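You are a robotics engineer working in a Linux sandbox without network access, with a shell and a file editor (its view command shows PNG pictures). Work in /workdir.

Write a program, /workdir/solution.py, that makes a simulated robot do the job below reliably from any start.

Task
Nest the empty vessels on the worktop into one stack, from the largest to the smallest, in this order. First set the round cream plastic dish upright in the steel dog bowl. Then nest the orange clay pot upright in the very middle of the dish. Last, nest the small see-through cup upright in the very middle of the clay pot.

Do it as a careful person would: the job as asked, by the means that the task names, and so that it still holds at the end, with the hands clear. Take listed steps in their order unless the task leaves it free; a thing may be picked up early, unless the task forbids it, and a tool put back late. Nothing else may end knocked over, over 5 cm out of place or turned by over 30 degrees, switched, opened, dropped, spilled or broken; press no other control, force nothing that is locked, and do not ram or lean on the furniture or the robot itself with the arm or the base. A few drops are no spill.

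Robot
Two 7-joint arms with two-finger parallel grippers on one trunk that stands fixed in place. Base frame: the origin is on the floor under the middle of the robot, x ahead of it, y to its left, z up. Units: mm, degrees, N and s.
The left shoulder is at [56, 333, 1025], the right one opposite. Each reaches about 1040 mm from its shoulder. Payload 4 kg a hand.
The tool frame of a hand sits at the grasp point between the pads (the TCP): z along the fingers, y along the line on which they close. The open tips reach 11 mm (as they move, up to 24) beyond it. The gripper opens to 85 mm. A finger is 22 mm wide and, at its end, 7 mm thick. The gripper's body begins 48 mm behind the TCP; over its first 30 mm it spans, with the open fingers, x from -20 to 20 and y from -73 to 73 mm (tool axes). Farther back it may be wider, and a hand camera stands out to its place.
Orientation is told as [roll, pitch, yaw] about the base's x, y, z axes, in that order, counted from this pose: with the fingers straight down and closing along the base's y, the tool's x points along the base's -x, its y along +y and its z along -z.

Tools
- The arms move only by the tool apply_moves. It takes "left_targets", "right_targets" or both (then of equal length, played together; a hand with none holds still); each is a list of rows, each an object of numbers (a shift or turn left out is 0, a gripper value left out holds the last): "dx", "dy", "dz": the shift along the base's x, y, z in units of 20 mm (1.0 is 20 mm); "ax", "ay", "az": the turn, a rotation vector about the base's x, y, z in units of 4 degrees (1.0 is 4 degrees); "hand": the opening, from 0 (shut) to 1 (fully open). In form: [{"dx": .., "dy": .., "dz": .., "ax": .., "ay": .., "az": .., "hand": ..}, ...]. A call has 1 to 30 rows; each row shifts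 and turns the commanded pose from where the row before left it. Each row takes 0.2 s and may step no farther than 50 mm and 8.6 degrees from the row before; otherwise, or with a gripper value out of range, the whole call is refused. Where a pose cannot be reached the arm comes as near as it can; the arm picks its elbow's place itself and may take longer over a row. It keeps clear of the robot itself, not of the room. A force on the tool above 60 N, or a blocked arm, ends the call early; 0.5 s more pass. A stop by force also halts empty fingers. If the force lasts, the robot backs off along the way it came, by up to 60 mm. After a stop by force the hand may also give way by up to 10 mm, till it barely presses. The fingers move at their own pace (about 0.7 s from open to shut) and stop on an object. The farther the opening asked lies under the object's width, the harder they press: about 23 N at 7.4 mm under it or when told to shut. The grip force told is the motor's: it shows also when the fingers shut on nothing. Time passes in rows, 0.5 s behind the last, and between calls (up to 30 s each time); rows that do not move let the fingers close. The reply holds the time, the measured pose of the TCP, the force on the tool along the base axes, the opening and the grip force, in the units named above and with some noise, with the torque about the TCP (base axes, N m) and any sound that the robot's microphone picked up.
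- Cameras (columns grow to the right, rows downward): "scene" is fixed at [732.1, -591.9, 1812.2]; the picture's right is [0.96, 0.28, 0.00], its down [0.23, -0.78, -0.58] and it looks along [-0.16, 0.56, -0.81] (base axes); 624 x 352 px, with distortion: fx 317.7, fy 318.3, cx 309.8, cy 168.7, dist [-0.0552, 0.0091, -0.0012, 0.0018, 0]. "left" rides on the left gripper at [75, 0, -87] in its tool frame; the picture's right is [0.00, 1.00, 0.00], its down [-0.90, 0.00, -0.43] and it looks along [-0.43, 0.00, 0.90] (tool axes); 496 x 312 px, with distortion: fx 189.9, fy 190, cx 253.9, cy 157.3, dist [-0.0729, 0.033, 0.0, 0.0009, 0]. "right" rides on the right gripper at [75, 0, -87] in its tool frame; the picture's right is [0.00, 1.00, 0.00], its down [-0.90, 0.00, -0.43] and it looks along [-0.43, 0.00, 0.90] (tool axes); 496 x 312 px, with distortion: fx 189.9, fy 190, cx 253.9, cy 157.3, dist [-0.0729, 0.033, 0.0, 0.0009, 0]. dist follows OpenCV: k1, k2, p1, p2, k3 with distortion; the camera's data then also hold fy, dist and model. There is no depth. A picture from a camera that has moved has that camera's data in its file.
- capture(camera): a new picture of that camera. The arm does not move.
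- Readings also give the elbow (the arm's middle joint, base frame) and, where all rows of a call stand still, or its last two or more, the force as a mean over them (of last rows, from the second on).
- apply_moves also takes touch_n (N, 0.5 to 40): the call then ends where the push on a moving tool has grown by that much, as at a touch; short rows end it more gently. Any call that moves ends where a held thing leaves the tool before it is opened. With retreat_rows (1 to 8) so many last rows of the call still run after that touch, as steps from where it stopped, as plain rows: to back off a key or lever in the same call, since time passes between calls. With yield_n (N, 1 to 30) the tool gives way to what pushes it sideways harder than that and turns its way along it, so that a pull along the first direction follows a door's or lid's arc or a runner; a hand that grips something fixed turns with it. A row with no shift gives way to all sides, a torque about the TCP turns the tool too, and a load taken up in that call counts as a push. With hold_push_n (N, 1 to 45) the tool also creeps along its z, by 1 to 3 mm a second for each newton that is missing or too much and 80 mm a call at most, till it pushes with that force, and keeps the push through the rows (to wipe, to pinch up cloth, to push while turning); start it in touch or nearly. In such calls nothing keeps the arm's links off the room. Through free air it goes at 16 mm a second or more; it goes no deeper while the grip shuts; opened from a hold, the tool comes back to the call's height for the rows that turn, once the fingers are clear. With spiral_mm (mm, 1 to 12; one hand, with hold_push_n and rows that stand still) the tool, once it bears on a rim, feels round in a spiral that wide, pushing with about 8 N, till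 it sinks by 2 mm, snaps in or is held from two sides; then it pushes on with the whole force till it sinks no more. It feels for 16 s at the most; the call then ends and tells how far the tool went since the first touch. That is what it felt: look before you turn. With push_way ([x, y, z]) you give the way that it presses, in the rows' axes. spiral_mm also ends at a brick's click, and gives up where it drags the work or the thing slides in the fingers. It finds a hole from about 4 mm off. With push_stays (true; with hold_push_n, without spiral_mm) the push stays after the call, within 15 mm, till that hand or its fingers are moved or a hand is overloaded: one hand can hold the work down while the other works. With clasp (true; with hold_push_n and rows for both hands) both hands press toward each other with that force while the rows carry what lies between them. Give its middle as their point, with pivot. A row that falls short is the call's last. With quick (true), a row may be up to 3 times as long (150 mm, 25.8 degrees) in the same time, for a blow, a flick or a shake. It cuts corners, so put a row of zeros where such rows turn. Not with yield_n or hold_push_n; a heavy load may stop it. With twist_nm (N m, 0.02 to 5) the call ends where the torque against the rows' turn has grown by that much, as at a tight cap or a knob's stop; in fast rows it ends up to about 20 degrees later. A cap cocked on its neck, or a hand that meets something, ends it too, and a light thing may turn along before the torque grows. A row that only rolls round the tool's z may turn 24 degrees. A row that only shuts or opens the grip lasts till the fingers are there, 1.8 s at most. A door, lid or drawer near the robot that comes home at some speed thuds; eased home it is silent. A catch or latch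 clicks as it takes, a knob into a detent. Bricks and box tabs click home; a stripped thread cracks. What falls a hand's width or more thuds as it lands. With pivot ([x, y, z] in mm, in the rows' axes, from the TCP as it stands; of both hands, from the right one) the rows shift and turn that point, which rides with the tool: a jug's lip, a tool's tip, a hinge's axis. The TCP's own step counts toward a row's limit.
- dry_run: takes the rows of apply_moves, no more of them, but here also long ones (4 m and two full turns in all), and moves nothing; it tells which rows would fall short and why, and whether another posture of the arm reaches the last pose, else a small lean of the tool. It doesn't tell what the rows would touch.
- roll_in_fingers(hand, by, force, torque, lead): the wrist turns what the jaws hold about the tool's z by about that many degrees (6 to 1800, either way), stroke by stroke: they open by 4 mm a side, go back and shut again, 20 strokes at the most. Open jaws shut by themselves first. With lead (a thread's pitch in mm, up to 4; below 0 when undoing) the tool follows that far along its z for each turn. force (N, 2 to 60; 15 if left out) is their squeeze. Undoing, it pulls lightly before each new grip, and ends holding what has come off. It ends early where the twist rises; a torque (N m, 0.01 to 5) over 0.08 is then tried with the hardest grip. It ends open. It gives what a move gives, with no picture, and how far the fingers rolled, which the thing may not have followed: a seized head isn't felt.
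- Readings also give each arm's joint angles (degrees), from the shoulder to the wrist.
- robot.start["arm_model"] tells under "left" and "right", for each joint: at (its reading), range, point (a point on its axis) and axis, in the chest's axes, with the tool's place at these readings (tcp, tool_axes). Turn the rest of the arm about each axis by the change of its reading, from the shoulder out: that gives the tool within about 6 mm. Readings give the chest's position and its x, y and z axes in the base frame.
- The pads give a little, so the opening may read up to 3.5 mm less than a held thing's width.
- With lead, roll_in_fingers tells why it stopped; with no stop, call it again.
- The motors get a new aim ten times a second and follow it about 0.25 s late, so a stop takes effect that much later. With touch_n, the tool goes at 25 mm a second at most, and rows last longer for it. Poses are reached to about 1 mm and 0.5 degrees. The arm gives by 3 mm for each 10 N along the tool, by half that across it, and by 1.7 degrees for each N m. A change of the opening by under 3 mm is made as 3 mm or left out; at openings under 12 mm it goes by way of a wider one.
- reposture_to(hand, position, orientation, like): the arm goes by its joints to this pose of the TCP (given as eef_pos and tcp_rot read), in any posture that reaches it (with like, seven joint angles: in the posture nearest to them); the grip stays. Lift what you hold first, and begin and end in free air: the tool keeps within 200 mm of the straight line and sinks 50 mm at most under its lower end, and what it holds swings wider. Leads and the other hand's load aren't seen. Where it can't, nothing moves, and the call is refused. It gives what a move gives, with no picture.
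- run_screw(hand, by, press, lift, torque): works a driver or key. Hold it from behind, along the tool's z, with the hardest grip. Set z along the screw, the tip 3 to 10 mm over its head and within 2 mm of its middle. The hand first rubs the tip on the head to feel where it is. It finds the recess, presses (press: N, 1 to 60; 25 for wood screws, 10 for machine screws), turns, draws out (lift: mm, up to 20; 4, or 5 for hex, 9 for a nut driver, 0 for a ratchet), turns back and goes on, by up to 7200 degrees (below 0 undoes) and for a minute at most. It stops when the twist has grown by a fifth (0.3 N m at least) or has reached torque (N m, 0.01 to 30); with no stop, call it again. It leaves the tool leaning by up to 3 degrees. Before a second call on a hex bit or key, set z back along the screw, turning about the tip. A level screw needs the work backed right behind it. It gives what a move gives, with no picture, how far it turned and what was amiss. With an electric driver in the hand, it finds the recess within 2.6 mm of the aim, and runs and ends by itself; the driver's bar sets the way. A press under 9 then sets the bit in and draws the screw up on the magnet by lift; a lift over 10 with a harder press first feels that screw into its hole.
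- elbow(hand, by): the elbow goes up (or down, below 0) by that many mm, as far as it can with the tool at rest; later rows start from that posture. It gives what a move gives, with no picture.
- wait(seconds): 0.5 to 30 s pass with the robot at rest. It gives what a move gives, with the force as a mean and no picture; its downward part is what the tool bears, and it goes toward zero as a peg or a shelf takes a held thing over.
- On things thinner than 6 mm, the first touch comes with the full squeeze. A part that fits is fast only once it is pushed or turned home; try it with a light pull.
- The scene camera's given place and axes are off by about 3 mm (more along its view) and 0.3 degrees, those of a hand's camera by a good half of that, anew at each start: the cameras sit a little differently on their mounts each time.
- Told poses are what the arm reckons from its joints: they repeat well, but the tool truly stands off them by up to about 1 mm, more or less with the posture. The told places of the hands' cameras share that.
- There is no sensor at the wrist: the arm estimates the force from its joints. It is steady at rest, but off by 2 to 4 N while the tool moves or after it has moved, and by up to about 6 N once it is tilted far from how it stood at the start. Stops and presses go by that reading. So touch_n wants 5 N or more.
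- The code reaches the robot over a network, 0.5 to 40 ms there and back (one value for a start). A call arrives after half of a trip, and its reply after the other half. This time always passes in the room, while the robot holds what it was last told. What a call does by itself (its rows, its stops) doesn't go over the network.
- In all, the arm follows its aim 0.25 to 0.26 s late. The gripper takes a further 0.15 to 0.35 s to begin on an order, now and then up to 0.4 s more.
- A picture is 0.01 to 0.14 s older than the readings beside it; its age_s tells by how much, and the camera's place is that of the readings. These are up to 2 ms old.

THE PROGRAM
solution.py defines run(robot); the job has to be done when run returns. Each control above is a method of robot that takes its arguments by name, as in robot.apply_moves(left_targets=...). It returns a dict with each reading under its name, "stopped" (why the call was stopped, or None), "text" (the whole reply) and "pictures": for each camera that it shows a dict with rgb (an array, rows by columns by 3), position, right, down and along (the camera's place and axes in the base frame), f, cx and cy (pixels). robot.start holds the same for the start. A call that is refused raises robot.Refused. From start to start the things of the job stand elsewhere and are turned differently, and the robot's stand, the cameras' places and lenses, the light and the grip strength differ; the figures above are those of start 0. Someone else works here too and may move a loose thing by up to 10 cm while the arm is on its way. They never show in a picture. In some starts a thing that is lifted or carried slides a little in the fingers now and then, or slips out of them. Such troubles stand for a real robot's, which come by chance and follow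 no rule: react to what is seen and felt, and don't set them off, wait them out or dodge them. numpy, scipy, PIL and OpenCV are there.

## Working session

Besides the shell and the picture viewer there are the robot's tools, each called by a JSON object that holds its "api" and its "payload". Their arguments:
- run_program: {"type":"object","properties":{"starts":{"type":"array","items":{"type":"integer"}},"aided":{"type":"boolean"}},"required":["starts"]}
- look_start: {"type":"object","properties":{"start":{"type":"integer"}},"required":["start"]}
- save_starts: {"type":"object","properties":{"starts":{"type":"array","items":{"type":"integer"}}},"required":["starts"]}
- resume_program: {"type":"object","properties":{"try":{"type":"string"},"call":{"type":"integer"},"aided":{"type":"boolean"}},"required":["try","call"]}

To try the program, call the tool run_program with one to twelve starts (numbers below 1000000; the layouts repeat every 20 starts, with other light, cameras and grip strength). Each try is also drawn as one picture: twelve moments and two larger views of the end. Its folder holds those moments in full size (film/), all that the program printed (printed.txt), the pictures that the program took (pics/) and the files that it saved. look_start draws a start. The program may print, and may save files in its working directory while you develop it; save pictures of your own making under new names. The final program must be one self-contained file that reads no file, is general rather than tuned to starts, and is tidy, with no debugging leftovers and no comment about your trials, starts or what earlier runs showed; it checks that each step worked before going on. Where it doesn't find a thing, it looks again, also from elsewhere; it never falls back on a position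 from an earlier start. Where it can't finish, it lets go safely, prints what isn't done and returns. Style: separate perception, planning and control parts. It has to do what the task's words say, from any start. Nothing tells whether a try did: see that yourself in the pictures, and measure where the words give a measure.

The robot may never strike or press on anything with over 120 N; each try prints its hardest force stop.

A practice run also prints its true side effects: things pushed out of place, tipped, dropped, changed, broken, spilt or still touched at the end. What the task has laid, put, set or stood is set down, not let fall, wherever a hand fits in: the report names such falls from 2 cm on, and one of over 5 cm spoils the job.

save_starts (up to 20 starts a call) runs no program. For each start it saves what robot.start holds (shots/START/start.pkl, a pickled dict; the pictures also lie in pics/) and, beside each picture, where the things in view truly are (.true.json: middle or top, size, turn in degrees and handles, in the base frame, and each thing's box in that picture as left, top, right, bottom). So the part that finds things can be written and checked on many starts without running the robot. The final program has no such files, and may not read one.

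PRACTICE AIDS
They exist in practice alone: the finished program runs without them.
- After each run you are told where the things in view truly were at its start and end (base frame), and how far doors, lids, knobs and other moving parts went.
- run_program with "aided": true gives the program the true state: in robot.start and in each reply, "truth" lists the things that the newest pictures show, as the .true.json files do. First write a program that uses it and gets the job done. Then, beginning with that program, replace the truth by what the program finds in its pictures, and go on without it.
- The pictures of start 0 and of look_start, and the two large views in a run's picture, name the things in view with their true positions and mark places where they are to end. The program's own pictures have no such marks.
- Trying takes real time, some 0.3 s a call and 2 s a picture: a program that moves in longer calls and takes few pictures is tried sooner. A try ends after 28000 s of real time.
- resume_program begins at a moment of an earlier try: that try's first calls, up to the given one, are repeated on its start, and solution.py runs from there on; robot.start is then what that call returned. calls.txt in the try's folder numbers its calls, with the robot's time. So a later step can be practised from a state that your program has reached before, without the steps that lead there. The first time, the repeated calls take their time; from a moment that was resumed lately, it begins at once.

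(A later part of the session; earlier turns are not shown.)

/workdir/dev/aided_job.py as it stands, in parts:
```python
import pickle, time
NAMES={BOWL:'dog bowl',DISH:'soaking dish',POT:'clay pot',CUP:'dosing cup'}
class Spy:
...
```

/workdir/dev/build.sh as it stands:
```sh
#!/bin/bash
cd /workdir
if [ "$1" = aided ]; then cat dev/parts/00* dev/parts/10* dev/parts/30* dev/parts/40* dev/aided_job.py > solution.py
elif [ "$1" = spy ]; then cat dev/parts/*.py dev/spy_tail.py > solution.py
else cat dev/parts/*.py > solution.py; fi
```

```bash
cd /workdir
grep -E "SETBACK|relay|clear|TIPPED" runs/010_*/printed.txt | cut -c1-150; grep -n -B12 -A3 SETBACK runs/010_start8/printed.txt | cut -c1-140; sed -n '/^transfer cup/,$p' runs/010_start8/printed.txt | sed -n 22,50p | cut -c1-130; grep -h "tilt [5-9]\|tilt [1-9][0-9]" runs/010_*/printed.txt | cut -c1-100 | head -30; du -sh runs; df -h . | tail -1
```

```text
runs/010_start2/printed.txt:SETBACK moved
runs/010_start7/printed.txt:clear clay pot [608. -28. 910.]
runs/010_start7/printed.txt:SETBACK moved
runs/010_start8/printed.txt:clear cup [708. -88. 910.]
runs/010_start8/printed.txt:SETBACK moved
runs/010_start8/printed.txt:relay [768.  62. 910.] 0.1912447730000002
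2-  t16.8 repo l [386.9, 283.7, 1229.8] F [0.9, -0.3, 0.5] w 85.3 J [4, -2, -4, 75, 0, 99, 0]  
3-drag None 1.25462456
4-clear cup [708. -88. 910.]
5-transfer cup right turn 0.0 lean 18 cost 0.81 [-7. -3. 64.]
6-  t22.6 repo r [523.5, -82.8, 1140.0] F [0.8, 0.7, 0.3] w 85.3 J [28, 16, -1, 73, 2, 73, -5]  
7-  t24.5 appl r [523.7, -82.8, 1140.1] F [1.2, 0.5, 0.6] w 12.9 J [28, 16, -1, 73, 2, 73, -5]  
8-  t26.4 appl r [690.5, 8.4, 1060.2] F [0.6, 1.1, 1.2] w 12.9 J [29, 47, 0, 34, 2, 80, -5]  
9-  t27.3 appl r [702.2, 14.4, 1016.4] F [1.5, 1.0, 0.5] w 12.9 J [29, 49, 0, 39, 2, 74, -5]  
10-      * dosing cup [782, 20, 939] tilt 0 yaw -149.0 [910.0, 968.0]
11-  t28.8 appl r [676.6, 3.7, 1101.7] F [1.7, -1.5, 0.9] w 12.9 J [29, 46, 0, 30, 2, 86, -5]  
12-      * dosing cup [799, 19, 939] tilt 0 yaw -149.0 [910.0, 968.0]
13-  t30.5 appl r [522.9, -82.2, 1139.9] F [0.9, 0.3, 1.1] w 12.9 J [28, 16, -1, 74, 3, 72, -6]  
14:SETBACK moved
15-drag ('right', array([ -40., -124.,    0.]), array([734., 190., 959.]), [[0.71, -0.66, 0.22], [-0.6, -0.43, 0.67], [-0.35, -0.61, -0.71]]
16-  t35.4 repo r [521.7, 51.1, 1139.3] F [2.6, -1.2, 0.3] w 12.9 J [23, 17, -1, 86, -41, 52, -53]  
17-  t36.7 appl r [521.6, 51.1, 1139.8] F [2.9, -1.5, 0.3] w 0.0 J [23, 17, -1, 86, -41, 52, -53]  
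      * soaking dish [712, 106, 934] tilt 0 yaw -94.0 [910.0, 959.0]
  t49.6 appl r [544.7, -19.6, 1140.0] F [2.3, -0.6, -1.0] w 0.0 J [11, 17, -4, 86, -43, 58, -45]  
planned 0.1822779210000003
transfer dish left turn 0.0 lean 20 cost 0.00 [-60.  27.  57.]
  t53.8 repo r [218.7, -630.3, 1170.1] F [0.7, 0.5, 0.5] w 0.0 J [-50, -3, 12, 87, 0, 87, 0]  
  t59.4 repo l [568.0, 162.0, 1139.5] F [0.9, -0.9, 0.9] w 85.3 J [16, 16, -2, 74, -2, 70, 97]  
  t60.9 appl l [567.9, 161.9, 1140.1] F [0.5, -0.4, 0.8] w 26.5 J [16, 16, -2, 74, -2, 70, 97]  
  t62.2 appl l [624.2, 145.1, 1050.6] F [0.0, -0.3, 0.9] w 26.5 J [16, 26, -2, 76, -2, 59, 97]  
  t63.1 appl l [637.8, 138.9, 1008.8] F [1.0, -2.2, -0.3] w 26.5 J [15, 29, -2, 79, -2, 52, 98]  
  t65.5 appl l [651.4, 133.0, 967.4] F [0.3, -0.5, 0.3] w 26.5 J [16, 33, -2, 79, -1, 48, 97]  
  t67.0 appl l [651.3, 133.1, 967.3] F [0.2, -0.5, 0.4] w 6.5 J [16, 33, -2, 79, -1, 48, 97]  
  t68.0 appl l [652.2, 132.2, 981.1] F [0.4, -0.6, 0.2] w 6.5 J [15, 32, -3, 78, -1, 50, 97]  
      * soaking dish [713, 105, 948] tilt 1 yaw -94.0 [923.0, 974.0]
  t72.5 appl l [588.1, -123.1, 1035.9] F [1.3, -2.0, -0.4] w 6.5 J [45, 42, 3, 50, 5, 69, 70]  
      * soaking dish [648, -150, 1003] tilt 0 yaw -94.0 [978.0, 1029.0]
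  t75.2 appl l [421.0, -185.4, 1036.5] F [0.5, -1.1, -0.4] w 6.5 J [62, 33, 3, 66, 10, 65, 51]  
      * soaking dish [481, -213, 1003] tilt 1 yaw -95.0 [978.0, 1029.0]
  t76.0 appl l [423.2, -186.7, 1036.1] F [-0.2, -1.2, -0.3] w 6.5 J [62, 33, 3, 66, 10, 65, 51]  
      * soaking dish [483, -214, 1003] tilt 1 yaw -95.0 [978.0, 1028.0]
  t78.5 appl l [423.2, -185.6, 986.1] F [1.0, -1.4, -0.2] w 6.5 J [62, 35, 3, 72, 11, 57, 50]  
      * soaking dish [483, -213, 953] tilt 1 yaw -95.0 [928.0, 978.0]
  t80.2 appl l [423.4, -186.2, 971.3] F [0.1, 0.0, 3.2] w 6.5 J [64, 36, 6, 74, 10, 54, 50]  
      * soaking dish [483, -213, 939] tilt 1 yaw -94.0 [913.0, 965.0]
  t81.6 appl l [423.0, -186.5, 969.1] F [0.7, -0.7, -0.1] w 18.0 J [64, 36, 6, 74, 10, 54, 50]  
  t82.9 appl l [394.7, -172.6, 1053.3] F [1.9, -0.5, -0.4] w 18.0 J [65, 29, 5, 70, 11, 65, 49]  
  t84.4 appl l [355.2, -96.3, 1140.6] F [1.7, -1.9, 0.6] w 18.0 J [65, 16, 4, 74, 12, 74, 51]  
planned 0.11318281000000052
transfer clay pot right turn 0.0 lean 12 cost 0.11 [-40. -12.  89.]
  t87.8 repo l [387.1, 284.8, 1230.5] F [1.4, -1.9, -0.4] w 18.0 J [20, -2, 11, 75, 0, 99, 0]  
663M	runs
/dev/vda        252G  2.1G   80G   3% /
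```

```bash
cd /workdir && python3 - <<'EOF'
p='dev/aided_job.py'; s=open(p).read()
s=s.replace("import pickle, time\n","import pickle, time, builtins\ndef print(*a):\n    with open('log.txt','a') as f: builtins.print(*a,file=f)\n    if str(a[0]).startswith(('SETBACK','TIPPED','relay','clear')): builtins.print(*a)\n")
open(p,'w').write(s)
EOF
dev/build.sh aided; for s in 2 7; do grep -B8 SETBACK runs/010_start$s/printed.txt | cut -c1-110; done
```

```text
  t77.9 appl r [469.6, 129.1, 1086.6] F [-0.4, -0.7, -0.6] w 25.5 J [43, 40, 1, 43, -10, 91, 58]  
  t78.8 appl r [467.8, 137.7, 1042.9] F [0.3, -0.3, -1.3] w 25.5 J [44, 40, 0, 51, -11, 83, 59]  
      * clay pot [509, 136, 950] tilt 0 yaw 169.0 [910.0, 991.0]
      * clay pot [510, 129, 950] tilt 0 yaw 169.0 [910.0, 991.0]
      * clay pot [511, 115, 950] tilt 0 yaw 169.0 [910.0, 991.0]
  t80.2 appl r [472.3, 118.4, 1130.6] F [-0.9, 1.7, -2.5] w 25.5 J [42, 40, 0, 34, -10, 100, 58]  
      * clay pot [517, 60, 950] tilt 0 yaw 171.0 [910.0, 991.0]
  t81.8 appl r [364.3, 22.0, 1140.1] F [1.9, 1.5, -1.8] w 25.5 J [42, 16, 0, 72, -11, 86, 60]  
SETBACK moved
  t103.3 appl r [435.8, -120.6, 1140.0] F [-0.4, -0.4, -1.1] w 25.8 J [29, 16, 0, 70, 0, 94, -95]  
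  t105.0 appl r [569.6, -45.8, 1088.9] F [0.4, 0.7, -2.9] w 25.8 J [29, 41, 1, 39, -1, 100, -94]  
  t105.9 appl r [569.3, -46.8, 1044.7] F [0.3, -2.4, -1.5] w 25.8 J [30, 40, 1, 49, 0, 91, -95]  
      * clay pot [638, -28, 950] tilt 0 yaw -79.0 [910.0, 991.0]
      * clay pot [644, -27, 950] tilt 0 yaw -79.0 [910.0, 991.0]
  t107.3 appl r [569.6, -46.3, 1134.1] F [-0.1, 0.0, -0.4] w 25.8 J [30, 44, 2, 25, -1, 111, -95]  
      * clay pot [677, -26, 950] tilt 0 yaw -80.0 [910.0, 991.0]
  t109.0 appl r [434.9, -121.5, 1139.7] F [1.4, 0.8, 0.2] w 25.8 J [30, 16, 1, 71, 0, 94, -95]  
SETBACK moved
```

{"api": "run_program", "payload": {"starts": [29,30,31,32,33,34,35,36,37,38,39], "aided": true}}

```text
start 29: the program ran to its end; ended at 148 s after 133 calls; force stops 0; side effects: none; picture: runs/011_start29/film.png
truly, at the start (base frame, mm): soaking dish middle [745.0, 225.0, 934.0], turned -90.0 degrees; dog bowl middle [469.0, -176.0, 937.0], turned -37.0 degrees; clay pot middle [524.0, 44.0, 950.0], turned -54.0 degrees; dosing cup middle [716.0, -225.0, 939.0], turned 129.0 degrees; washer programme dial middle [355.0, -156.0, 809.0], turned to 0.0 degrees (shut 0.0, open 315.0); washer delay key middle [353.0, -50.0, 790.0], slid to -0.0 (shut 0.0, open 2.0); iron plug middle [624.0, 251.0, 925.0], turned -140.0 degrees; washer temperature key middle [353.0, 76.0, 790.0], slid to -0.0 (shut 0.0, open 2.0); soap drawer middle [432.0, 207.0, 790.0], slid to 0.0 (shut 0.0, open 190.0); washer extra rinse key middle [353.0, -2.0, 790.0], slid to -0.0 (shut 0.0, open 2.0); washer start key middle [354.0, -246.0, 796.0], slid to -0.0 (shut 0.0, open 2.0); washer spin key middle [353.0, 41.0, 790.0], slid to -0.0 (shut 0.0, open 2.0);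 iron cord middle [707.0, 276.0, 991.0]
truly, at the end (base frame, mm): soaking dish middle [470.0, -176.0, 938.0], turned -100.0 degrees; dog bowl middle [469.0, -176.0, 937.0], turned -37.0 degrees; clay pot middle [470.0, -176.0, 958.0], turned -64.0 degrees; dosing cup middle [471.0, -176.0, 951.0], turned 128.0 degrees; iron plug middle [624.0, 251.0, 925.0], turned -140.0 degrees; iron cord middle [707.0, 276.0, 991.0]; soap drawer middle [432.0, 207.0, 790.0], slid to 0.0 (shut 0.0, open 190.0)
truly, parts that move: washer programme dial turns from 0 (shut) to 315 (open) degrees: 0 at the start, 0 to 0 on the way, 0 at the end; washer delay key slides from 0 (shut) to 2 (open) mm: -0 at the start, -0 to -0 on the way, -0 at the end; washer temperature key slides from 0 (shut) to 2 (open) mm: -0 at the start, -0 to -0 on the way, -0 at the end; soap drawer slides from 0 (shut) to 190 (open) mm: 0 at the start, 0 to 0 on the way, 0 at the end; washer extra rinse key slides from 0 (shut) to 2 (open) mm: -0 at the start, -0 to -0 on the way, -0 at the end; washer start key slides from 0 (shut) to 2 (open) mm: -0 at the start, -0 to -0 on the way, -0 at the end; washer spin key slides from 0 (shut) to 2 (open) mm: -0 at the start, -0 to -0 on the way, -0 at the end; washer spur switch turns from -10 (shut) to 10 (open) degrees: 10 at the start, 10 to 10 on the way, 10 at the end
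SETBACK the right hand did not arrive: stopped in row 2 (right hand): the force on the tool changed by as much as was asked; the commanded pose now lies on the row's line, as far along as the tool got

start 30: the program ran to its end; ended at 143 s after 134 calls; force stops 0; side effects: none; picture: runs/011_start30/film.png
truly, at the start (base frame, mm): soaking dish middle [695.0, 275.0, 934.0], turned -90.0 degrees; dog bowl middle [645.0, -237.0, 937.0], turned -177.0 degrees; clay pot middle [573.0, -46.0, 950.0], turned -14.0 degrees; dosing cup middle [565.0, 105.0, 939.0], turned 161.0 degrees; washer programme dial middle [305.0, -106.0, 809.0], turned to 0.0 degrees (shut 0.0, open 315.0); iron plug middle [574.0, 301.0, 925.0], turned -140.0 degrees; washer temperature key middle [303.0, 126.0, 790.0], slid to -0.0 (shut 0.0, open 2.0); washer start key middle [304.0, -196.0, 796.0], slid to -0.0 (shut 0.0, open 2.0); washer spin key middle [303.0, 91.0, 790.0], slid to -0.0 (shut 0.0, open 2.0); iron cord middle [657.0, 326.0, 991.0]; soap drawer middle [382.0, 257.0, 790.0], slid to 0.0 (shut 0.0, open 190.0); washer extra rinse key middle [303.0, 48.0, 790.0], slid to -0.0 (shut 0.0, open 2.0); washer delay key middle [303.0, 0.0, 790.0], slid to -0.0 (shut 0.0, open 2.0)
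truly, at the end (base frame, mm): soaking dish middle [646.0, -237.0, 938.0], turned -76.0 degrees; dog bowl middle [645.0, -237.0, 937.0], turned -177.0 degrees; clay pot middle [647.0, -237.0, 958.0], turned 0.0 degrees; dosing cup middle [647.0, -237.0, 951.0], turned 159.0 degrees; iron cord middle [657.0, 326.0, 991.0]; iron plug middle [574.0, 301.0, 925.0], turned -140.0 degrees; bleach cap middle [818.0, 312.0, 1178.0], turned -66.0 degrees; black iron heat dial middle [759.0, 403.0, 1030.0], turned to 0.0 degrees (shut 0.0, open 240.0); soap drawer middle [382.0, 257.0, 790.0], slid to 0.0 (shut 0.0, open 190.0)
truly, parts that move: washer programme dial turns from 0 (shut) to 315 (open) degrees: 0 at the start, 0 to 0 on the way, 0 at the end; washer temperature key slides from 0 (shut) to 2 (open) mm: -0 at the start, -0 to -0 on the way, -0 at the end; washer start key slides from 0 (shut) to 2 (open) mm: -0 at the start, -0 to -0 on the way, -0 at the end; washer spin key slides from 0 (shut) to 2 (open) mm: -0 at the start, -0 to -0 on the way, -0 at the end; soap drawer slides from 0 (shut) to 190 (open) mm: 0 at the start, 0 to 0 on the way, 0 at the end; washer extra rinse key slides from 0 (shut) to 2 (open) mm: -0 at the start, -0 to -0 on the way, -0 at the end; washer delay key slides from 0 (shut) to 2 (open) mm: -0 at the start, -0 to -0 on the way, -0 at the end; black iron heat dial turns from 0 (shut) to 240 (open) degrees: 0 at the start, 0 to 0 on the way, 0 at the end
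SETBACK moved

start 31: the program ran to its end; ended at 126 s after 121 calls; force stops 0; side effects: none; picture: runs/011_start31/film.png
truly, at the start (base frame, mm): soaking dish middle [845.0, 325.0, 934.0], turned -90.0 degrees; dog bowl middle [547.0, -111.0, 937.0], turned 99.0 degrees; clay pot middle [546.0, 92.0, 950.0], turned -151.0 degrees; dosing cup middle [758.0, 113.0, 939.0], turned 61.0 degrees; washer programme dial middle [455.0, -56.0, 809.0], turned to 0.0 degrees (shut 0.0, open 315.0); washer start key middle [454.0, -146.0, 796.0], slid to -0.0 (shut 0.0, open 2.0); washer delay key middle [453.0, 50.0, 790.0], slid to -0.0 (shut 0.0, open 2.0); washer extra rinse key middle [453.0, 98.0, 790.0], slid to -0.0 (shut 0.0, open 2.0)
truly, at the end (base frame, mm): soaking dish middle [548.0, -112.0, 938.0], turned -85.0 degrees; dog bowl middle [547.0, -111.0, 937.0], turned 99.0 degrees; clay pot middle [547.0, -112.0, 958.0], turned -149.0 degrees; dosing cup middle [547.0, -112.0, 951.0], turned 51.0 degrees
truly, parts that move: washer programme dial turns from 0 (shut) to 315 (open) degrees: 0 at the start, 0 to 0 on the way, 0 at the end; washer start key slides from 0 (shut) to 2 (open) mm: -0 at the start, -0 to -0 on the way, -0 at the end; washer delay key slides from 0 (shut) to 2 (open) mm: -0 at the start, -0 to -0 on the way, -0 at the end; washer extra rinse key slides from 0 (shut) to 2 (open) mm: -0 at the start, -0 to -0 on the way, -0 at the end; black iron heat dial turns from 0 (shut) to 240 (open) degrees: 0 at the start, 0 to 0 on the way, 0 at the end; soap drawer slides from 0 (shut) to 190 (open) mm: 0 at the start, 0 to 0 on the way, 0 at the end; washer temperature key slides from 0 (shut) to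 2 (open) mm: -0 at the start, -0 to -0 on the way, -0 at the end; washer spin key slides from 0 (shut) to 2 (open) mm: -0 at the start, -0 to -0 on the way, -0 at the end

start 32: the program ran to its end; ended at 138 s after 121 calls; force stops 0; side effects: none; picture: runs/011_start32/film.png
truly, at the start (base frame, mm): soaking dish middle [695.0, 225.0, 934.0], turned -90.0 degrees; dog bowl middle [423.0, -302.0, 937.0], turned -96.0 degrees; clay pot middle [567.0, 0.0, 950.0], turned 0.0 degrees; dosing cup middle [667.0, 33.0, 939.0], turned -22.0 degrees; iron plug middle [574.0, 251.0, 925.0], turned -140.0 degrees; washer programme dial middle [305.0, -156.0, 809.0], turned to 0.0 degrees (shut 0.0, open 315.0); iron cord middle [657.0, 276.0, 991.0]; soap drawer middle [382.0, 207.0, 790.0], slid to 0.0 (shut 0.0, open 190.0); washer start key middle [304.0, -246.0, 796.0], slid to -0.0 (shut 0.0, open 2.0); washer temperature key middle [303.0, 76.0, 790.0], slid to -0.0 (shut 0.0, open 2.0); washer delay key middle [303.0, -50.0, 790.0], slid to -0.0 (shut 0.0, open 2.0); washer spin key middle [303.0, 41.0, 790.0], slid to -0.0 (shut 0.0, open 2.0); washer extra rinse key middle [303.0, -2.0, 790.0], slid to -0.0 (shut 0.0, open 2.0)
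truly, at the end (base frame, mm): soaking dish middle [425.0, -303.0, 938.0], turned -63.0 degrees; dog bowl middle [423.0, -303.0, 937.0], turned -96.0 degrees; clay pot middle [425.0, -303.0, 958.0], turned -2.0 degrees; dosing cup middle [425.0, -302.0, 951.0], turned 18.0 degrees; iron cord middle [657.0, 276.0, 991.0]; iron plug middle [574.0, 251.0, 925.0], turned -140.0 degrees; black iron heat dial middle [759.0, 353.0, 1030.0], turned to 0.0 degrees (shut 0.0, open 240.0); bleach cap middle [818.0, 262.0, 1178.0], turned -66.0 degrees; soap drawer middle [382.0, 207.0, 790.0], slid to 0.0 (shut 0.0, open 190.0)
truly, parts that move: washer programme dial turns from 0 (shut) to 315 (open) degrees: 0 at the start, 0 to 0 on the way, 0 at the end; soap drawer slides from 0 (shut) to 190 (open) mm: 0 at the start, 0 to 0 on the way, 0 at the end; washer start key slides from 0 (shut) to 2 (open) mm: -0 at the start, -0 to -0 on the way, -0 at the end; washer temperature key slides from 0 (shut) to 2 (open) mm: -0 at the start, -0 to -0 on the way, -0 at the end; washer delay key slides from 0 (shut) to 2 (open) mm: -0 at the start, -0 to -0 on the way, -0 at the end; washer spin key slides from 0 (shut) to 2 (open) mm: -0 at the start, -0 to -0 on the way, -0 at the end; washer extra rinse key slides from 0 (shut) to 2 (open) mm: -0 at the start, -0 to -0 on the way, -0 at the end; black iron heat dial turns from 0 (shut) to 240 (open) degrees: 0 at the start, 0 to 0 on the way, 0 at the end

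start 33: the program ran to its end; ended at 151 s after 136 calls; force stops 0; side effects: none; picture: runs/011_start33/film.png
truly, at the start (base frame, mm): soaking dish middle [795.0, 225.0, 934.0], turned -90.0 degrees; dog bowl middle [559.0, -307.0, 937.0], turned -121.0 degrees; clay pot middle [464.0, 168.0, 950.0], turned 26.0 degrees; dosing cup middle [686.0, 14.0, 939.0], turned 0.0 degrees; washer programme dial middle [405.0, -156.0, 809.0], turned to 0.0 degrees (shut 0.0, open 315.0); washer delay key middle [403.0, -50.0, 790.0], slid to -0.0 (shut 0.0, open 2.0); washer extra rinse key middle [403.0, -2.0, 790.0], slid to -0.0 (shut 0.0, open 2.0); washer start key middle [404.0, -246.0, 796.0], slid to -0.0 (shut 0.0, open 2.0); washer spin key middle [403.0, 41.0, 790.0], slid to -0.0 (shut 0.0, open 2.0); washer temperature key middle [403.0, 76.0, 790.0], slid to -0.0 (shut 0.0, open 2.0)
truly, at the end (base frame, mm): soaking dish middle [559.0, -306.0, 938.0], turned -81.0 degrees; dog bowl middle [557.0, -306.0, 937.0], turned -121.0 degrees; clay pot middle [559.0, -306.0, 958.0], turned 35.0 degrees; dosing cup middle [559.0, -306.0, 951.0], turned 0.0 degrees; iron plug middle [674.0, 252.0, 925.0], turned -140.0 degrees; iron cord middle [757.0, 276.0, 991.0]
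truly, parts that move: washer programme dial turns from 0 (shut) to 315 (open) degrees: 0 at the start, 0 to 0 on the way, 0 at the end; washer delay key slides from 0 (shut) to 2 (open) mm: -0 at the start, -0 to -0 on the way, -0 at the end; washer extra rinse key slides from 0 (shut) to 2 (open) mm: -0 at the start, -0 to -0 on the way, -0 at the end; washer start key slides from 0 (shut) to 2 (open) mm: -0 at the start, -0 to -0 on the way, -0 at the end; washer spin key slides from 0 (shut) to 2 (open) mm: -0 at the start, -0 to -0 on the way, -0 at the end; washer temperature key slides from 0 (shut) to 2 (open) mm: -0 at the start, -0 to -0 on the way, -0 at the end; soap drawer slides from 0 (shut) to 190 (open) mm: 0 at the start, 0 to 0 on the way, 0 at the end; washer spur switch turns from -10 (shut) to 10 (open) degrees: 10 at the start, 10 to 10 on the way, 10 at the end
SETBACK moved

start 34: the program ran to its end; ended at 139 s after 122 calls; force stops 0; side effects: none; picture: runs/011_start34/film.png
truly, at the start (base frame, mm): soaking dish middle [745.0, 225.0, 934.0], turned -90.0 degrees; dog bowl middle [423.0, -175.0, 937.0], turned 89.0 degrees; clay pot middle [400.0, 25.0, 950.0], turned 151.0 degrees; dosing cup middle [577.0, 65.0, 939.0], turned -30.0 degrees; iron plug middle [624.0, 251.0, 925.0], turned -140.0 degrees; washer programme dial middle [355.0, -156.0, 809.0], turned to 0.0 degrees (shut 0.0, open 315.0); washer temperature key middle [353.0, 76.0, 790.0], slid to -0.0 (shut 0.0, open 2.0); soap drawer middle [432.0, 207.0, 790.0], slid to 0.0 (shut 0.0, open 190.0); washer delay key middle [353.0, -50.0, 790.0], slid to -0.0 (shut 0.0, open 2.0); washer spin key middle [353.0, 41.0, 790.0], slid to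 -0.0 (shut 0.0, open 2.0); washer extra rinse key middle [353.0, -2.0, 790.0], slid to -0.0 (shut 0.0, open 2.0); iron cord middle [707.0, 276.0, 991.0]
truly, at the end (base frame, mm): soaking dish middle [422.0, -175.0, 938.0], turned -78.0 degrees; dog bowl middle [423.0, -175.0, 937.0], turned 89.0 degrees; clay pot middle [422.0, -175.0, 958.0], turned 151.0 degrees; dosing cup middle [422.0, -175.0, 951.0], turned -31.0 degrees; iron plug middle [624.0, 251.0, 925.0], turned -140.0 degrees; iron cord middle [707.0, 276.0, 991.0]; soap drawer middle [432.0, 207.0, 790.0], slid to 0.0 (shut 0.0, open 190.0)
truly, parts that move: washer programme dial turns from 0 (shut) to 315 (open) degrees: 0 at the start, 0 to 0 on the way, 0 at the end; washer temperature key slides from 0 (shut) to 2 (open) mm: -0 at the start, -0 to -0 on the way, -0 at the end; soap drawer slides from 0 (shut) to 190 (open) mm: 0 at the start, 0 to 0 on the way, 0 at the end; washer delay key slides from 0 (shut) to 2 (open) mm: -0 at the start, -0 to -0 on the way, -0 at the end; washer spin key slides from 0 (shut) to 2 (open) mm: -0 at the start, -0 to -0 on the way, -0 at the end; washer extra rinse key slides from 0 (shut) to 2 (open) mm: -0 at the start, -0 to -0 on the way, -0 at the end; washer spur switch turns from -10 (shut) to 10 (open) degrees: 10 at the start, 10 to 10 on the way, 10 at the end; right tiled wall socket switch turns from -10 (shut) to 10 (open) degrees: -10 at the start, -10 to -10 on the way, -10 at the end

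start 35: the program ran to its end; ended at 97 s after 79 calls; force stops 0; side effects: clay pot tipped; picture: runs/011_start35/film.png
truly, at the start (base frame, mm): soaking dish middle [695.0, 225.0, 934.0], turned -90.0 degrees; dog bowl middle [536.0, -227.0, 937.0], turned -41.0 degrees; clay pot middle [500.0, 84.0, 950.0], turned 112.0 degrees; dosing cup middle [677.0, 15.0, 939.0], turned -161.0 degrees; iron plug middle [574.0, 251.0, 925.0], turned -140.0 degrees; iron cord middle [657.0, 276.0, 991.0]; washer programme dial middle [305.0, -156.0, 809.0], turned to 0.0 degrees (shut 0.0, open 315.0); soap drawer middle [382.0, 207.0, 790.0], slid to 0.0 (shut 0.0, open 190.0); washer start key middle [304.0, -246.0, 796.0], slid to -0.0 (shut 0.0, open 2.0); black iron heat dial middle [759.0, 353.0, 1030.0], turned to 0.0 degrees (shut 0.0, open 240.0); bleach cap middle [818.0, 262.0, 1178.0], turned -66.0 degrees; black iron middle [762.0, 354.0, 1060.0], turned -146.0 degrees
truly, at the end (base frame, mm): soaking dish middle [536.0, -228.0, 938.0], turned -91.0 degrees; dog bowl middle [536.0, -227.0, 937.0], turned -41.0 degrees; clay pot middle [453.0, -69.0, 947.0], turned -146.0 degrees; dosing cup middle [677.0, 15.0, 939.0], turned -161.0 degrees; iron cord middle [657.0, 276.0, 991.0]; iron plug middle [574.0, 251.0, 925.0], turned -140.0 degrees; black iron heat dial middle [759.0, 353.0, 1030.0], turned to 0.0 degrees (shut 0.0, open 240.0); bleach cap middle [818.0, 262.0, 1178.0], turned -66.0 degrees
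truly, parts that move: washer programme dial turns from 0 (shut) to 315 (open) degrees: 0 at the start, 0 to 0 on the way, 0 at the end; soap drawer slides from 0 (shut) to 190 (open) mm: 0 at the start, 0 to 0 on the way, 0 at the end; washer start key slides from 0 (shut) to 2 (open) mm: -0 at the start, -0 to -0 on the way, -0 at the end; black iron heat dial turns from 0 (shut) to 240 (open) degrees: 0 at the start, 0 to 0 on the way, 0 at the end; right tiled wall socket switch turns from -10 (shut) to 10 (open) degrees: -10 at the start, -10 to -10 on the way, -10 at the end; washer spur switch turns from -10 (shut) to 10 (open) degrees: 10 at the start, 10 to 10 on the way, 10 at the end
SETBACK the right hand did not arrive: stopped in row 10 (right hand): the held thing left the tool; the commanded pose is now the measured one
TIPPED clay pot

start 36: the program ran to its end; ended at 134 s after 121 calls; force stops 0; side effects: none; picture: runs/011_start36/film.png
truly, at the start (base frame, mm): soaking dish middle [745.0, 225.0, 934.0], turned -90.0 degrees; dog bowl middle [575.0, -218.0, 937.0], turned 75.0 degrees; clay pot middle [398.0, 24.0, 950.0], turned 86.0 degrees; dosing cup middle [638.0, 102.0, 939.0], turned 81.0 degrees; washer programme dial middle [355.0, -156.0, 809.0], turned to 0.0 degrees (shut 0.0, open 315.0); washer delay key middle [353.0, -50.0, 790.0], slid to -0.0 (shut 0.0, open 2.0); iron plug middle [624.0, 252.0, 925.0], turned -140.0 degrees; washer extra rinse key middle [353.0, -2.0, 790.0], slid to -0.0 (shut 0.0, open 2.0); washer temperature key middle [353.0, 76.0, 790.0], slid to -0.0 (shut 0.0, open 2.0); soap drawer middle [432.0, 207.0, 790.0], slid to 0.0 (shut 0.0, open 190.0); washer spin key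 middle [353.0, 41.0, 790.0], slid to -0.0 (shut 0.0, open 2.0); washer start key middle [354.0, -246.0, 796.0], slid to -0.0 (shut 0.0, open 2.0); iron cord middle [707.0, 277.0, 991.0]
truly, at the end (base frame, mm): soaking dish middle [575.0, -218.0, 938.0], turned -78.0 degrees; dog bowl middle [574.0, -218.0, 937.0], turned 75.0 degrees; clay pot middle [577.0, -220.0, 958.0], turned 85.0 degrees; dosing cup middle [577.0, -220.0, 951.0], turned 87.0 degrees; iron plug middle [624.0, 252.0, 925.0], turned -140.0 degrees; iron cord middle [707.0, 277.0, 991.0]; soap drawer middle [432.0, 207.0, 790.0], slid to 0.0 (shut 0.0, open 190.0)
truly, parts that move: washer programme dial turns from 0 (shut) to 315 (open) degrees: 0 at the start, 0 to 0 on the way, 0 at the end; washer delay key slides from 0 (shut) to 2 (open) mm: -0 at the start, -0 to -0 on the way, -0 at the end; washer extra rinse key slides from 0 (shut) to 2 (open) mm: -0 at the start, -0 to -0 on the way, -0 at the end; washer temperature key slides from 0 (shut) to 2 (open) mm: -0 at the start, -0 to -0 on the way, -0 at the end; soap drawer slides from 0 (shut) to 190 (open) mm: 0 at the start, 0 to 0 on the way, 0 at the end; washer spin key slides from 0 (shut) to 2 (open) mm: -0 at the start, -0 to -0 on the way, -0 at the end; washer start key slides from 0 (shut) to 2 (open) mm: -0 at the start, -0 to -0 on the way, -0 at the end; right tiled wall socket switch turns from -10 (shut) to 10 (open) degrees: -10 at the start, -10 to -10 on the way, -10 at the end

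start 37: the program ran to its end; ended at 119 s after 105 calls; force stops 0; side effects: none; picture: runs/011_start37/film.png
truly, at the start (base frame, mm): soaking dish middle [745.0, 225.0, 934.0], turned -90.0 degrees; dog bowl middle [673.0, -217.0, 937.0], turned 116.0 degrees; clay pot middle [459.0, 196.0, 950.0], turned 84.0 degrees; dosing cup middle [521.0, 51.0, 939.0], turned -171.0 degrees; iron plug middle [624.0, 252.0, 925.0], turned -140.0 degrees; iron cord middle [707.0, 277.0, 991.0]; washer programme dial middle [355.0, -156.0, 809.0], turned to 0.0 degrees (shut 0.0, open 315.0); washer delay key middle [353.0, -50.0, 790.0], slid to -0.0 (shut 0.0, open 2.0); washer extra rinse key middle [353.0, -2.0, 790.0], slid to -0.0 (shut 0.0, open 2.0); soap drawer middle [432.0, 207.0, 790.0], slid to 0.0 (shut 0.0, open 190.0); washer spin key middle [353.0, 41.0, 790.0], slid to -0.0 (shut 0.0, open 2.0); washer temperature key middle [353.0, 76.0, 790.0], slid to -0.0 (shut 0.0, open 2.0); washer start key middle [354.0, -246.0, 796.0], slid to -0.0 (shut 0.0, open 2.0)
truly, at the end (base frame, mm): soaking dish middle [673.0, -218.0, 938.0], turned -99.0 degrees; dog bowl middle [672.0, -217.0, 937.0], turned 116.0 degrees; clay pot middle [459.0, 196.0, 950.0], turned 84.0 degrees; dosing cup middle [459.0, 196.0, 943.0], turned -171.0 degrees; iron plug middle [624.0, 252.0, 925.0], turned -140.0 degrees; iron cord middle [707.0, 276.0, 991.0]
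truly, parts that move: washer programme dial turns from 0 (shut) to 315 (open) degrees: 0 at the start, 0 to 0 on the way, 0 at the end; washer delay key slides from 0 (shut) to 2 (open) mm: -0 at the start, -0 to -0 on the way, -0 at the end; washer extra rinse key slides from 0 (shut) to 2 (open) mm: -0 at the start, -0 to -0 on the way, -0 at the end; soap drawer slides from 0 (shut) to 190 (open) mm: 0 at the start, 0 to 0 on the way, 0 at the end; washer spin key slides from 0 (shut) to 2 (open) mm: -0 at the start, -0 to -0 on the way, -0 at the end; washer temperature key slides from 0 (shut) to 2 (open) mm: -0 at the start, -0 to -0 on the way, -0 at the end; washer start key slides from 0 (shut) to 2 (open) mm: -0 at the start, -0 to -0 on the way, -0 at the end; washer spur switch turns from -10 (shut) to 10 (open) degrees: 10 at the start, 10 to 10 on the way, 10 at the end
SETBACK the right hand did not arrive: stopped in row 2 (right hand): the arm was blocked (hand on the other arm); the commanded pose is now the measured one
SETBACK the left arm found no way: it found no way there; nothing moved
SETBACK the left arm was held up: None
SETBACK the right arm found no way: it found no way there; nothing moved
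SETBACK the right arm found no way: it found no way there; nothing moved
SETBACK the right arm found no way: it found no way there; nothing moved

start 38: the program ran to its end; ended at 142 s after 123 calls; force stops 0; side effects: none; picture: runs/011_start38/film.png
truly, at the start (base frame, mm): soaking dish middle [695.0, 275.0, 934.0], turned -90.0 degrees; dog bowl middle [401.0, -258.0, 937.0], turned 153.0 degrees; clay pot middle [439.0, 17.0, 950.0], turned 17.0 degrees; dosing cup middle [591.0, 61.0, 939.0], turned -122.0 degrees; iron plug middle [574.0, 301.0, 925.0], turned -140.0 degrees; iron cord middle [657.0, 326.0, 991.0]; washer programme dial middle [305.0, -106.0, 809.0], turned to 0.0 degrees (shut 0.0, open 315.0); soap drawer middle [382.0, 257.0, 790.0], slid to 0.0 (shut 0.0, open 190.0); black iron heat dial middle [759.0, 403.0, 1030.0], turned to 0.0 degrees (shut 0.0, open 240.0); bleach cap middle [818.0, 312.0, 1178.0], turned -66.0 degrees
truly, at the end (base frame, mm): soaking dish middle [402.0, -258.0, 938.0], turned -66.0 degrees; dog bowl middle [401.0, -258.0, 937.0], turned 153.0 degrees; clay pot middle [403.0, -258.0, 958.0], turned 19.0 degrees; dosing cup middle [403.0, -258.0, 951.0], turned -121.0 degrees; iron plug middle [574.0, 301.0, 925.0], turned -140.0 degrees; iron cord middle [657.0, 326.0, 991.0]; bleach cap middle [818.0, 312.0, 1178.0], turned -66.0 degrees; black iron heat dial middle [759.0, 403.0, 1030.0], turned to 0.0 degrees (shut 0.0, open 240.0); soap drawer middle [382.0, 257.0, 790.0], slid to 0.0 (shut 0.0, open 190.0)
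truly, parts that move: washer programme dial turns from 0 (shut) to 315 (open) degrees: 0 at the start, 0 to 0 on the way, 0 at the end; soap drawer slides from 0 (shut) to 190 (open) mm: 0 at the start, 0 to 0 on the way, 0 at the end; black iron heat dial turns from 0 (shut) to 240 (open) degrees: 0 at the start, 0 to 0 on the way, 0 at the end; washer spur switch turns from -10 (shut) to 10 (open) degrees: 10 at the start, 10 to 10 on the way, 10 at the end; right tiled wall socket switch turns from -10 (shut) to 10 (open) degrees: -10 at the start, -10 to -10 on the way, -10 at the end; left tiled wall socket switch turns from -10 (shut) to 10 (open) degrees: -10 at the start, -10 to -10 on the way, -10 at the end; washer start key slides from 0 (shut) to 2 (open) mm: -0 at the start, -0 to -0 on the way, -0 at the end; washer delay key slides from 0 (shut) to 2 (open) mm: -0 at the start, -0 to -0 on the way, -0 at the end

start 39: the program ran to its end; ended at 147 s after 138 calls; force stops 0; side effects: none; picture: runs/011_start39/film.png
truly, at the start (base frame, mm): soaking dish middle [695.0, 275.0, 934.0], turned -90.0 degrees; dog bowl middle [630.0, -279.0, 937.0], turned -154.0 degrees; clay pot middle [348.0, 88.0, 950.0], turned -33.0 degrees; dosing cup middle [663.0, 57.0, 939.0], turned -46.0 degrees; washer programme dial middle [305.0, -106.0, 809.0], turned to 0.0 degrees (shut 0.0, open 315.0); washer delay key middle [303.0, 0.0, 790.0], slid to -0.0 (shut 0.0, open 2.0); iron plug middle [574.0, 301.0, 925.0], turned -140.0 degrees; washer start key middle [304.0, -196.0, 796.0], slid to -0.0 (shut 0.0, open 2.0); washer extra rinse key middle [303.0, 48.0, 790.0], slid to -0.0 (shut 0.0, open 2.0); iron cord middle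 [657.0, 326.0, 991.0]; washer spin key middle [303.0, 91.0, 790.0], slid to -0.0 (shut 0.0, open 2.0); washer temperature key middle [303.0, 126.0, 790.0], slid to -0.0 (shut 0.0, open 2.0); soap drawer middle [382.0, 257.0, 790.0], slid to 0.0 (shut 0.0, open 190.0)
truly, at the end (base frame, mm): soaking dish middle [629.0, -280.0, 938.0], turned -89.0 degrees; dog bowl middle [629.0, -280.0, 937.0], turned -154.0 degrees; clay pot middle [629.0, -280.0, 958.0], turned -28.0 degrees; dosing cup middle [629.0, -280.0, 951.0], turned -51.0 degrees; iron cord middle [657.0, 326.0, 991.0]; iron plug middle [574.0, 301.0, 925.0], turned -140.0 degrees; bleach cap middle [818.0, 312.0, 1178.0], turned -66.0 degrees; black iron heat dial middle [759.0, 403.0, 1030.0], turned to 0.0 degrees (shut 0.0, open 240.0)
truly, parts that move: washer programme dial turns from 0 (shut) to 315 (open) degrees: 0 at the start, 0 to 0 on the way, 0 at the end; washer delay key slides from 0 (shut) to 2 (open) mm: -0 at the start, -0 to -0 on the way, -0 at the end; washer start key slides from 0 (shut) to 2 (open) mm: -0 at the start, -0 to -0 on the way, -0 at the end; washer extra rinse key slides from 0 (shut) to 2 (open) mm: -0 at the start, -0 to -0 on the way, -0 at the end; washer spin key slides from 0 (shut) to 2 (open) mm: -0 at the start, -0 to -0 on the way, -0 at the end; washer temperature key slides from 0 (shut) to 2 (open) mm: -0 at the start, -0 to -0 on the way, -0 at the end; soap drawer slides from 0 (shut) to 190 (open) mm: 0 at the start, 0 to 0 on the way, 0 at the end; black iron heat dial turns from 0 (shut) to 240 (open) degrees: 0 at the start, 0 to 0 on the way, 0 at the end
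SETBACK moved
```

```bash
cd /workdir && sed -n '/^transfer clay/,$p' runs/011_start35/log.txt | cut -c1-150; echo; grep -B14 -A6 SETBACK runs/011_start29/log.txt | cut -c1-140;  echo; grep -m1 -B6 -A1 SETBACK runs/011_start37/log.txt | cut -c1-140; grep "tilt [5-9]\|tilt [1-9][0-9]" runs/011_*/log.txt | cut -c1-110 | head -30
```

```text
transfer clay pot right turn 0.0 lean 0 cost 0.00 [-42.   0.  89.]
  t75.7 repo l [386.8, 284.5, 1229.9] F [-0.3, -1.2, -1.0] w 18.0 J [9, -2, 1, 75, 0, 99, 0]  
  t81.2 repo r [357.5, -19.5, 1139.9] F [-0.4, 2.2, 0.6] w 85.2 J [45, 16, -2, 70, 1, 94, 44]  
  t82.8 appl r [358.6, -20.0, 1139.9] F [1.9, 3.8, 0.7] w 25.5 J [45, 16, -2, 70, 1, 94, 44]  
  t84.6 appl r [457.4, 83.8, 1089.4] F [-0.3, 2.1, -1.3] w 25.5 J [45, 39, -1, 43, 1, 98, 44]  
  t85.5 appl r [458.1, 84.3, 1045.2] F [0.3, 1.0, 1.2] w 26.0 J [45, 38, -2, 52, 1, 89, 43]  
  t87.9 appl r [458.0, 83.3, 998.1] F [0.4, 0.5, 1.2] w 25.5 J [45, 39, -2, 59, 1, 82, 43]  
  t89.4 appl r [458.0, 83.2, 998.3] F [1.0, 0.7, 0.8] w 3.5 J [45, 39, -2, 60, 1, 82, 43]  
      * clay pot [497, 84, 950] tilt 0 yaw 113.0 [910.0, 991.0]
  t90.5 appl r [457.4, 84.7, 1013.5] F [-2.0, 1.8, -1.2] w 3.5 J [45, 39, -2, 57, 1, 84, 43]  
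      * clay pot [496, 85, 965] tilt 1 yaw 112.0 [924.0, 1006.0]
  t92.9 appl r [472.4, -27.8, 1067.8] F [-0.3, 1.2, 1.9] w 0.0 J [36, 28, 0, 66, 0, 86, 54] stopped in row 10 (right hand): the held thing left the to
      * clay pot [473, -49, 947] tilt 80 yaw -154.0 [882.0, 1013.0]
      * clay pot [471, -50, 948] tilt 79 yaw -154.0 [880.0, 1015.0]
  t94.5 appl r [472.2, -28.2, 1067.9] F [0.2, 1.6, 2.1] w 26.0 J [36, 28, 0, 66, 0, 86, 54]  
      * clay pot [453, -69, 947] tilt 80 yaw -146.0 [882.0, 1012.0]
  t95.8 appl r [472.0, -28.7, 1157.7] F [-1.2, -0.2, -1.4] w 26.0 J [36, 29, 0, 47, 0, 104, 54]  
  t96.9 appl r [407.6, -75.3, 1157.5] F [0.0, 2.5, 1.1] w 26.0 J [35, 16, -1, 67, 0, 97, 53]  
SETBACK the right hand did not arrive: stopped in row 10 (right hand): the held thing left the tool; the commanded pose is now the measured one
TIPPED clay pot

      * soaking dish [470, -177, 940] tilt 3 yaw -100.0 [912.0, 968.0]
  t71.0 appl l [407.4, -156.4, 972.5] F [-0.4, -2.4, 1.8] w 17.9 J [63, 33, 1, 78, 17, 56, 32]  
      * soaking dish [470, -176, 938] tilt 0 yaw -100.0 [914.0, 963.0]
  t72.2 appl l [376.6, -148.9, 1053.9] F [-1.8, -1.2, -1.2] w 17.9 J [65, 28, 0, 72, 17, 69, 33]  
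  t73.6 appl l [346.3, -83.2, 1140.2] F [0.4, -2.6, 0.1] w 17.9 J [64, 16, -1, 74, 16, 78, 36]  
planned 0.17423626199999998
transfer clay pot right turn 0.0 lean 0 cost 0.00 [-41.   9.  89.]
  t77.2 repo l [387.0, 284.0, 1230.3] F [0.4, -2.1, 0.7] w 17.9 J [7, -2, -1, 75, 0, 99, 0]  
  t82.3 repo r [379.2, -41.5, 1139.5] F [-0.3, -0.8, 0.0] w 0.0 J [39, 16, -4, 70, 1, 94, 35]  
  t83.7 appl r [379.2, -41.6, 1139.5] F [-0.4, -0.6, -0.3] w 26.0 J [40, 16, -4, 70, 1, 94, 35]  
  t85.2 appl r [482.8, 53.4, 1089.7] F [-0.4, -0.1, -0.1] w 26.0 J [42, 38, 0, 44, 0, 98, 36]  
  t86.4 appl r [482.4, 52.0, 1045.1] F [0.8, 0.5, -0.3] w 26.0 J [42, 37, -1, 54, 0, 89, 36]  
  t88.8 appl r [483.3, 53.7, 1014.4] F [0.9, -0.7, 1.5] w 26.0 J [42, 38, -1, 58, 1, 84, 35] stopped in row 2 (right hand): the force on the
      * clay pot [436, 41, 951] tilt 0 yaw -56.0 [910.0, 991.0]
SETBACK the right hand did not arrive: stopped in row 2 (right hand): the force on the tool changed by as much as was asked; the commanded p
planned 0.16243800200000003
transfer clay pot right turn 0.0 lean 0 cost 0.00 [42.  0. 89.]
  t90.7 repo r [381.3, -44.9, 1140.1] F [-0.5, 0.8, 0.6] w 26.0 J [40, 16, -3, 70, 1, 94, 48]  
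  t91.6 appl r [381.7, -44.7, 1139.7] F [-0.4, 1.2, 0.5] w 26.0 J [40, 16, -3, 70, 1, 94, 48]  
  t93.2 appl r [478.2, 41.4, 1089.8] F [-0.7, -1.0, 1.0] w 26.0 J [40, 36, -2, 48, 1, 96, 48]  
  t94.2 appl r [477.5, 40.7, 1044.7] F [0.3, 1.1, 1.1] w 26.0 J [41, 35, -1, 57, 0, 87, 48]  

planned 0.19531659300000026
transfer clay pot right turn 0.0 lean 12 cost 0.11 [-36.  22.  89.]
  t78.5 repo r [333.4, 81.9, 1139.5] F [0.0, -0.4, 1.6] w 18.0 J [54, 16, -4, 72, 2, 80, -4]  
  t79.8 appl r [333.3, 81.9, 1139.8] F [0.1, -0.6, 1.2] w 26.1 J [54, 16, -4, 72, 2, 80, -4]  
  t81.6 appl r [407.2, 191.0, 1120.4] F [-13.6, -30.2, -21.9] w 26.1 J [56, 31, -2, 54, 1, 77, -1]  
  t82.8 appl r [410.1, 193.0, 1110.3] F [2.2, 1.2, -4.3] w 26.1 J [55, 30, -2, 57, 1, 74, 0] stopped in row 2 (right hand): the arm was bloc
SETBACK the right hand did not arrive: stopped in row 2 (right hand): the arm was blocked (hand on the other arm); the commanded pose is now
planned 0.19372364399999986
runs/011_start35/log.txt:      * clay pot [473, -49, 947] tilt 80 yaw -154.0 [882.0, 1013.0]
runs/011_start35/log.txt:      * clay pot [471, -50, 948] tilt 79 yaw -154.0 [880.0, 1015.0]
runs/011_start35/log.txt:      * clay pot [453, -69, 947] tilt 80 yaw -146.0 [882.0, 1012.0]
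runs/011_start36/log.txt:      * soaking dish [777, 83, 938] tilt 5 yaw -71.0 [905.0, 970.0]
```

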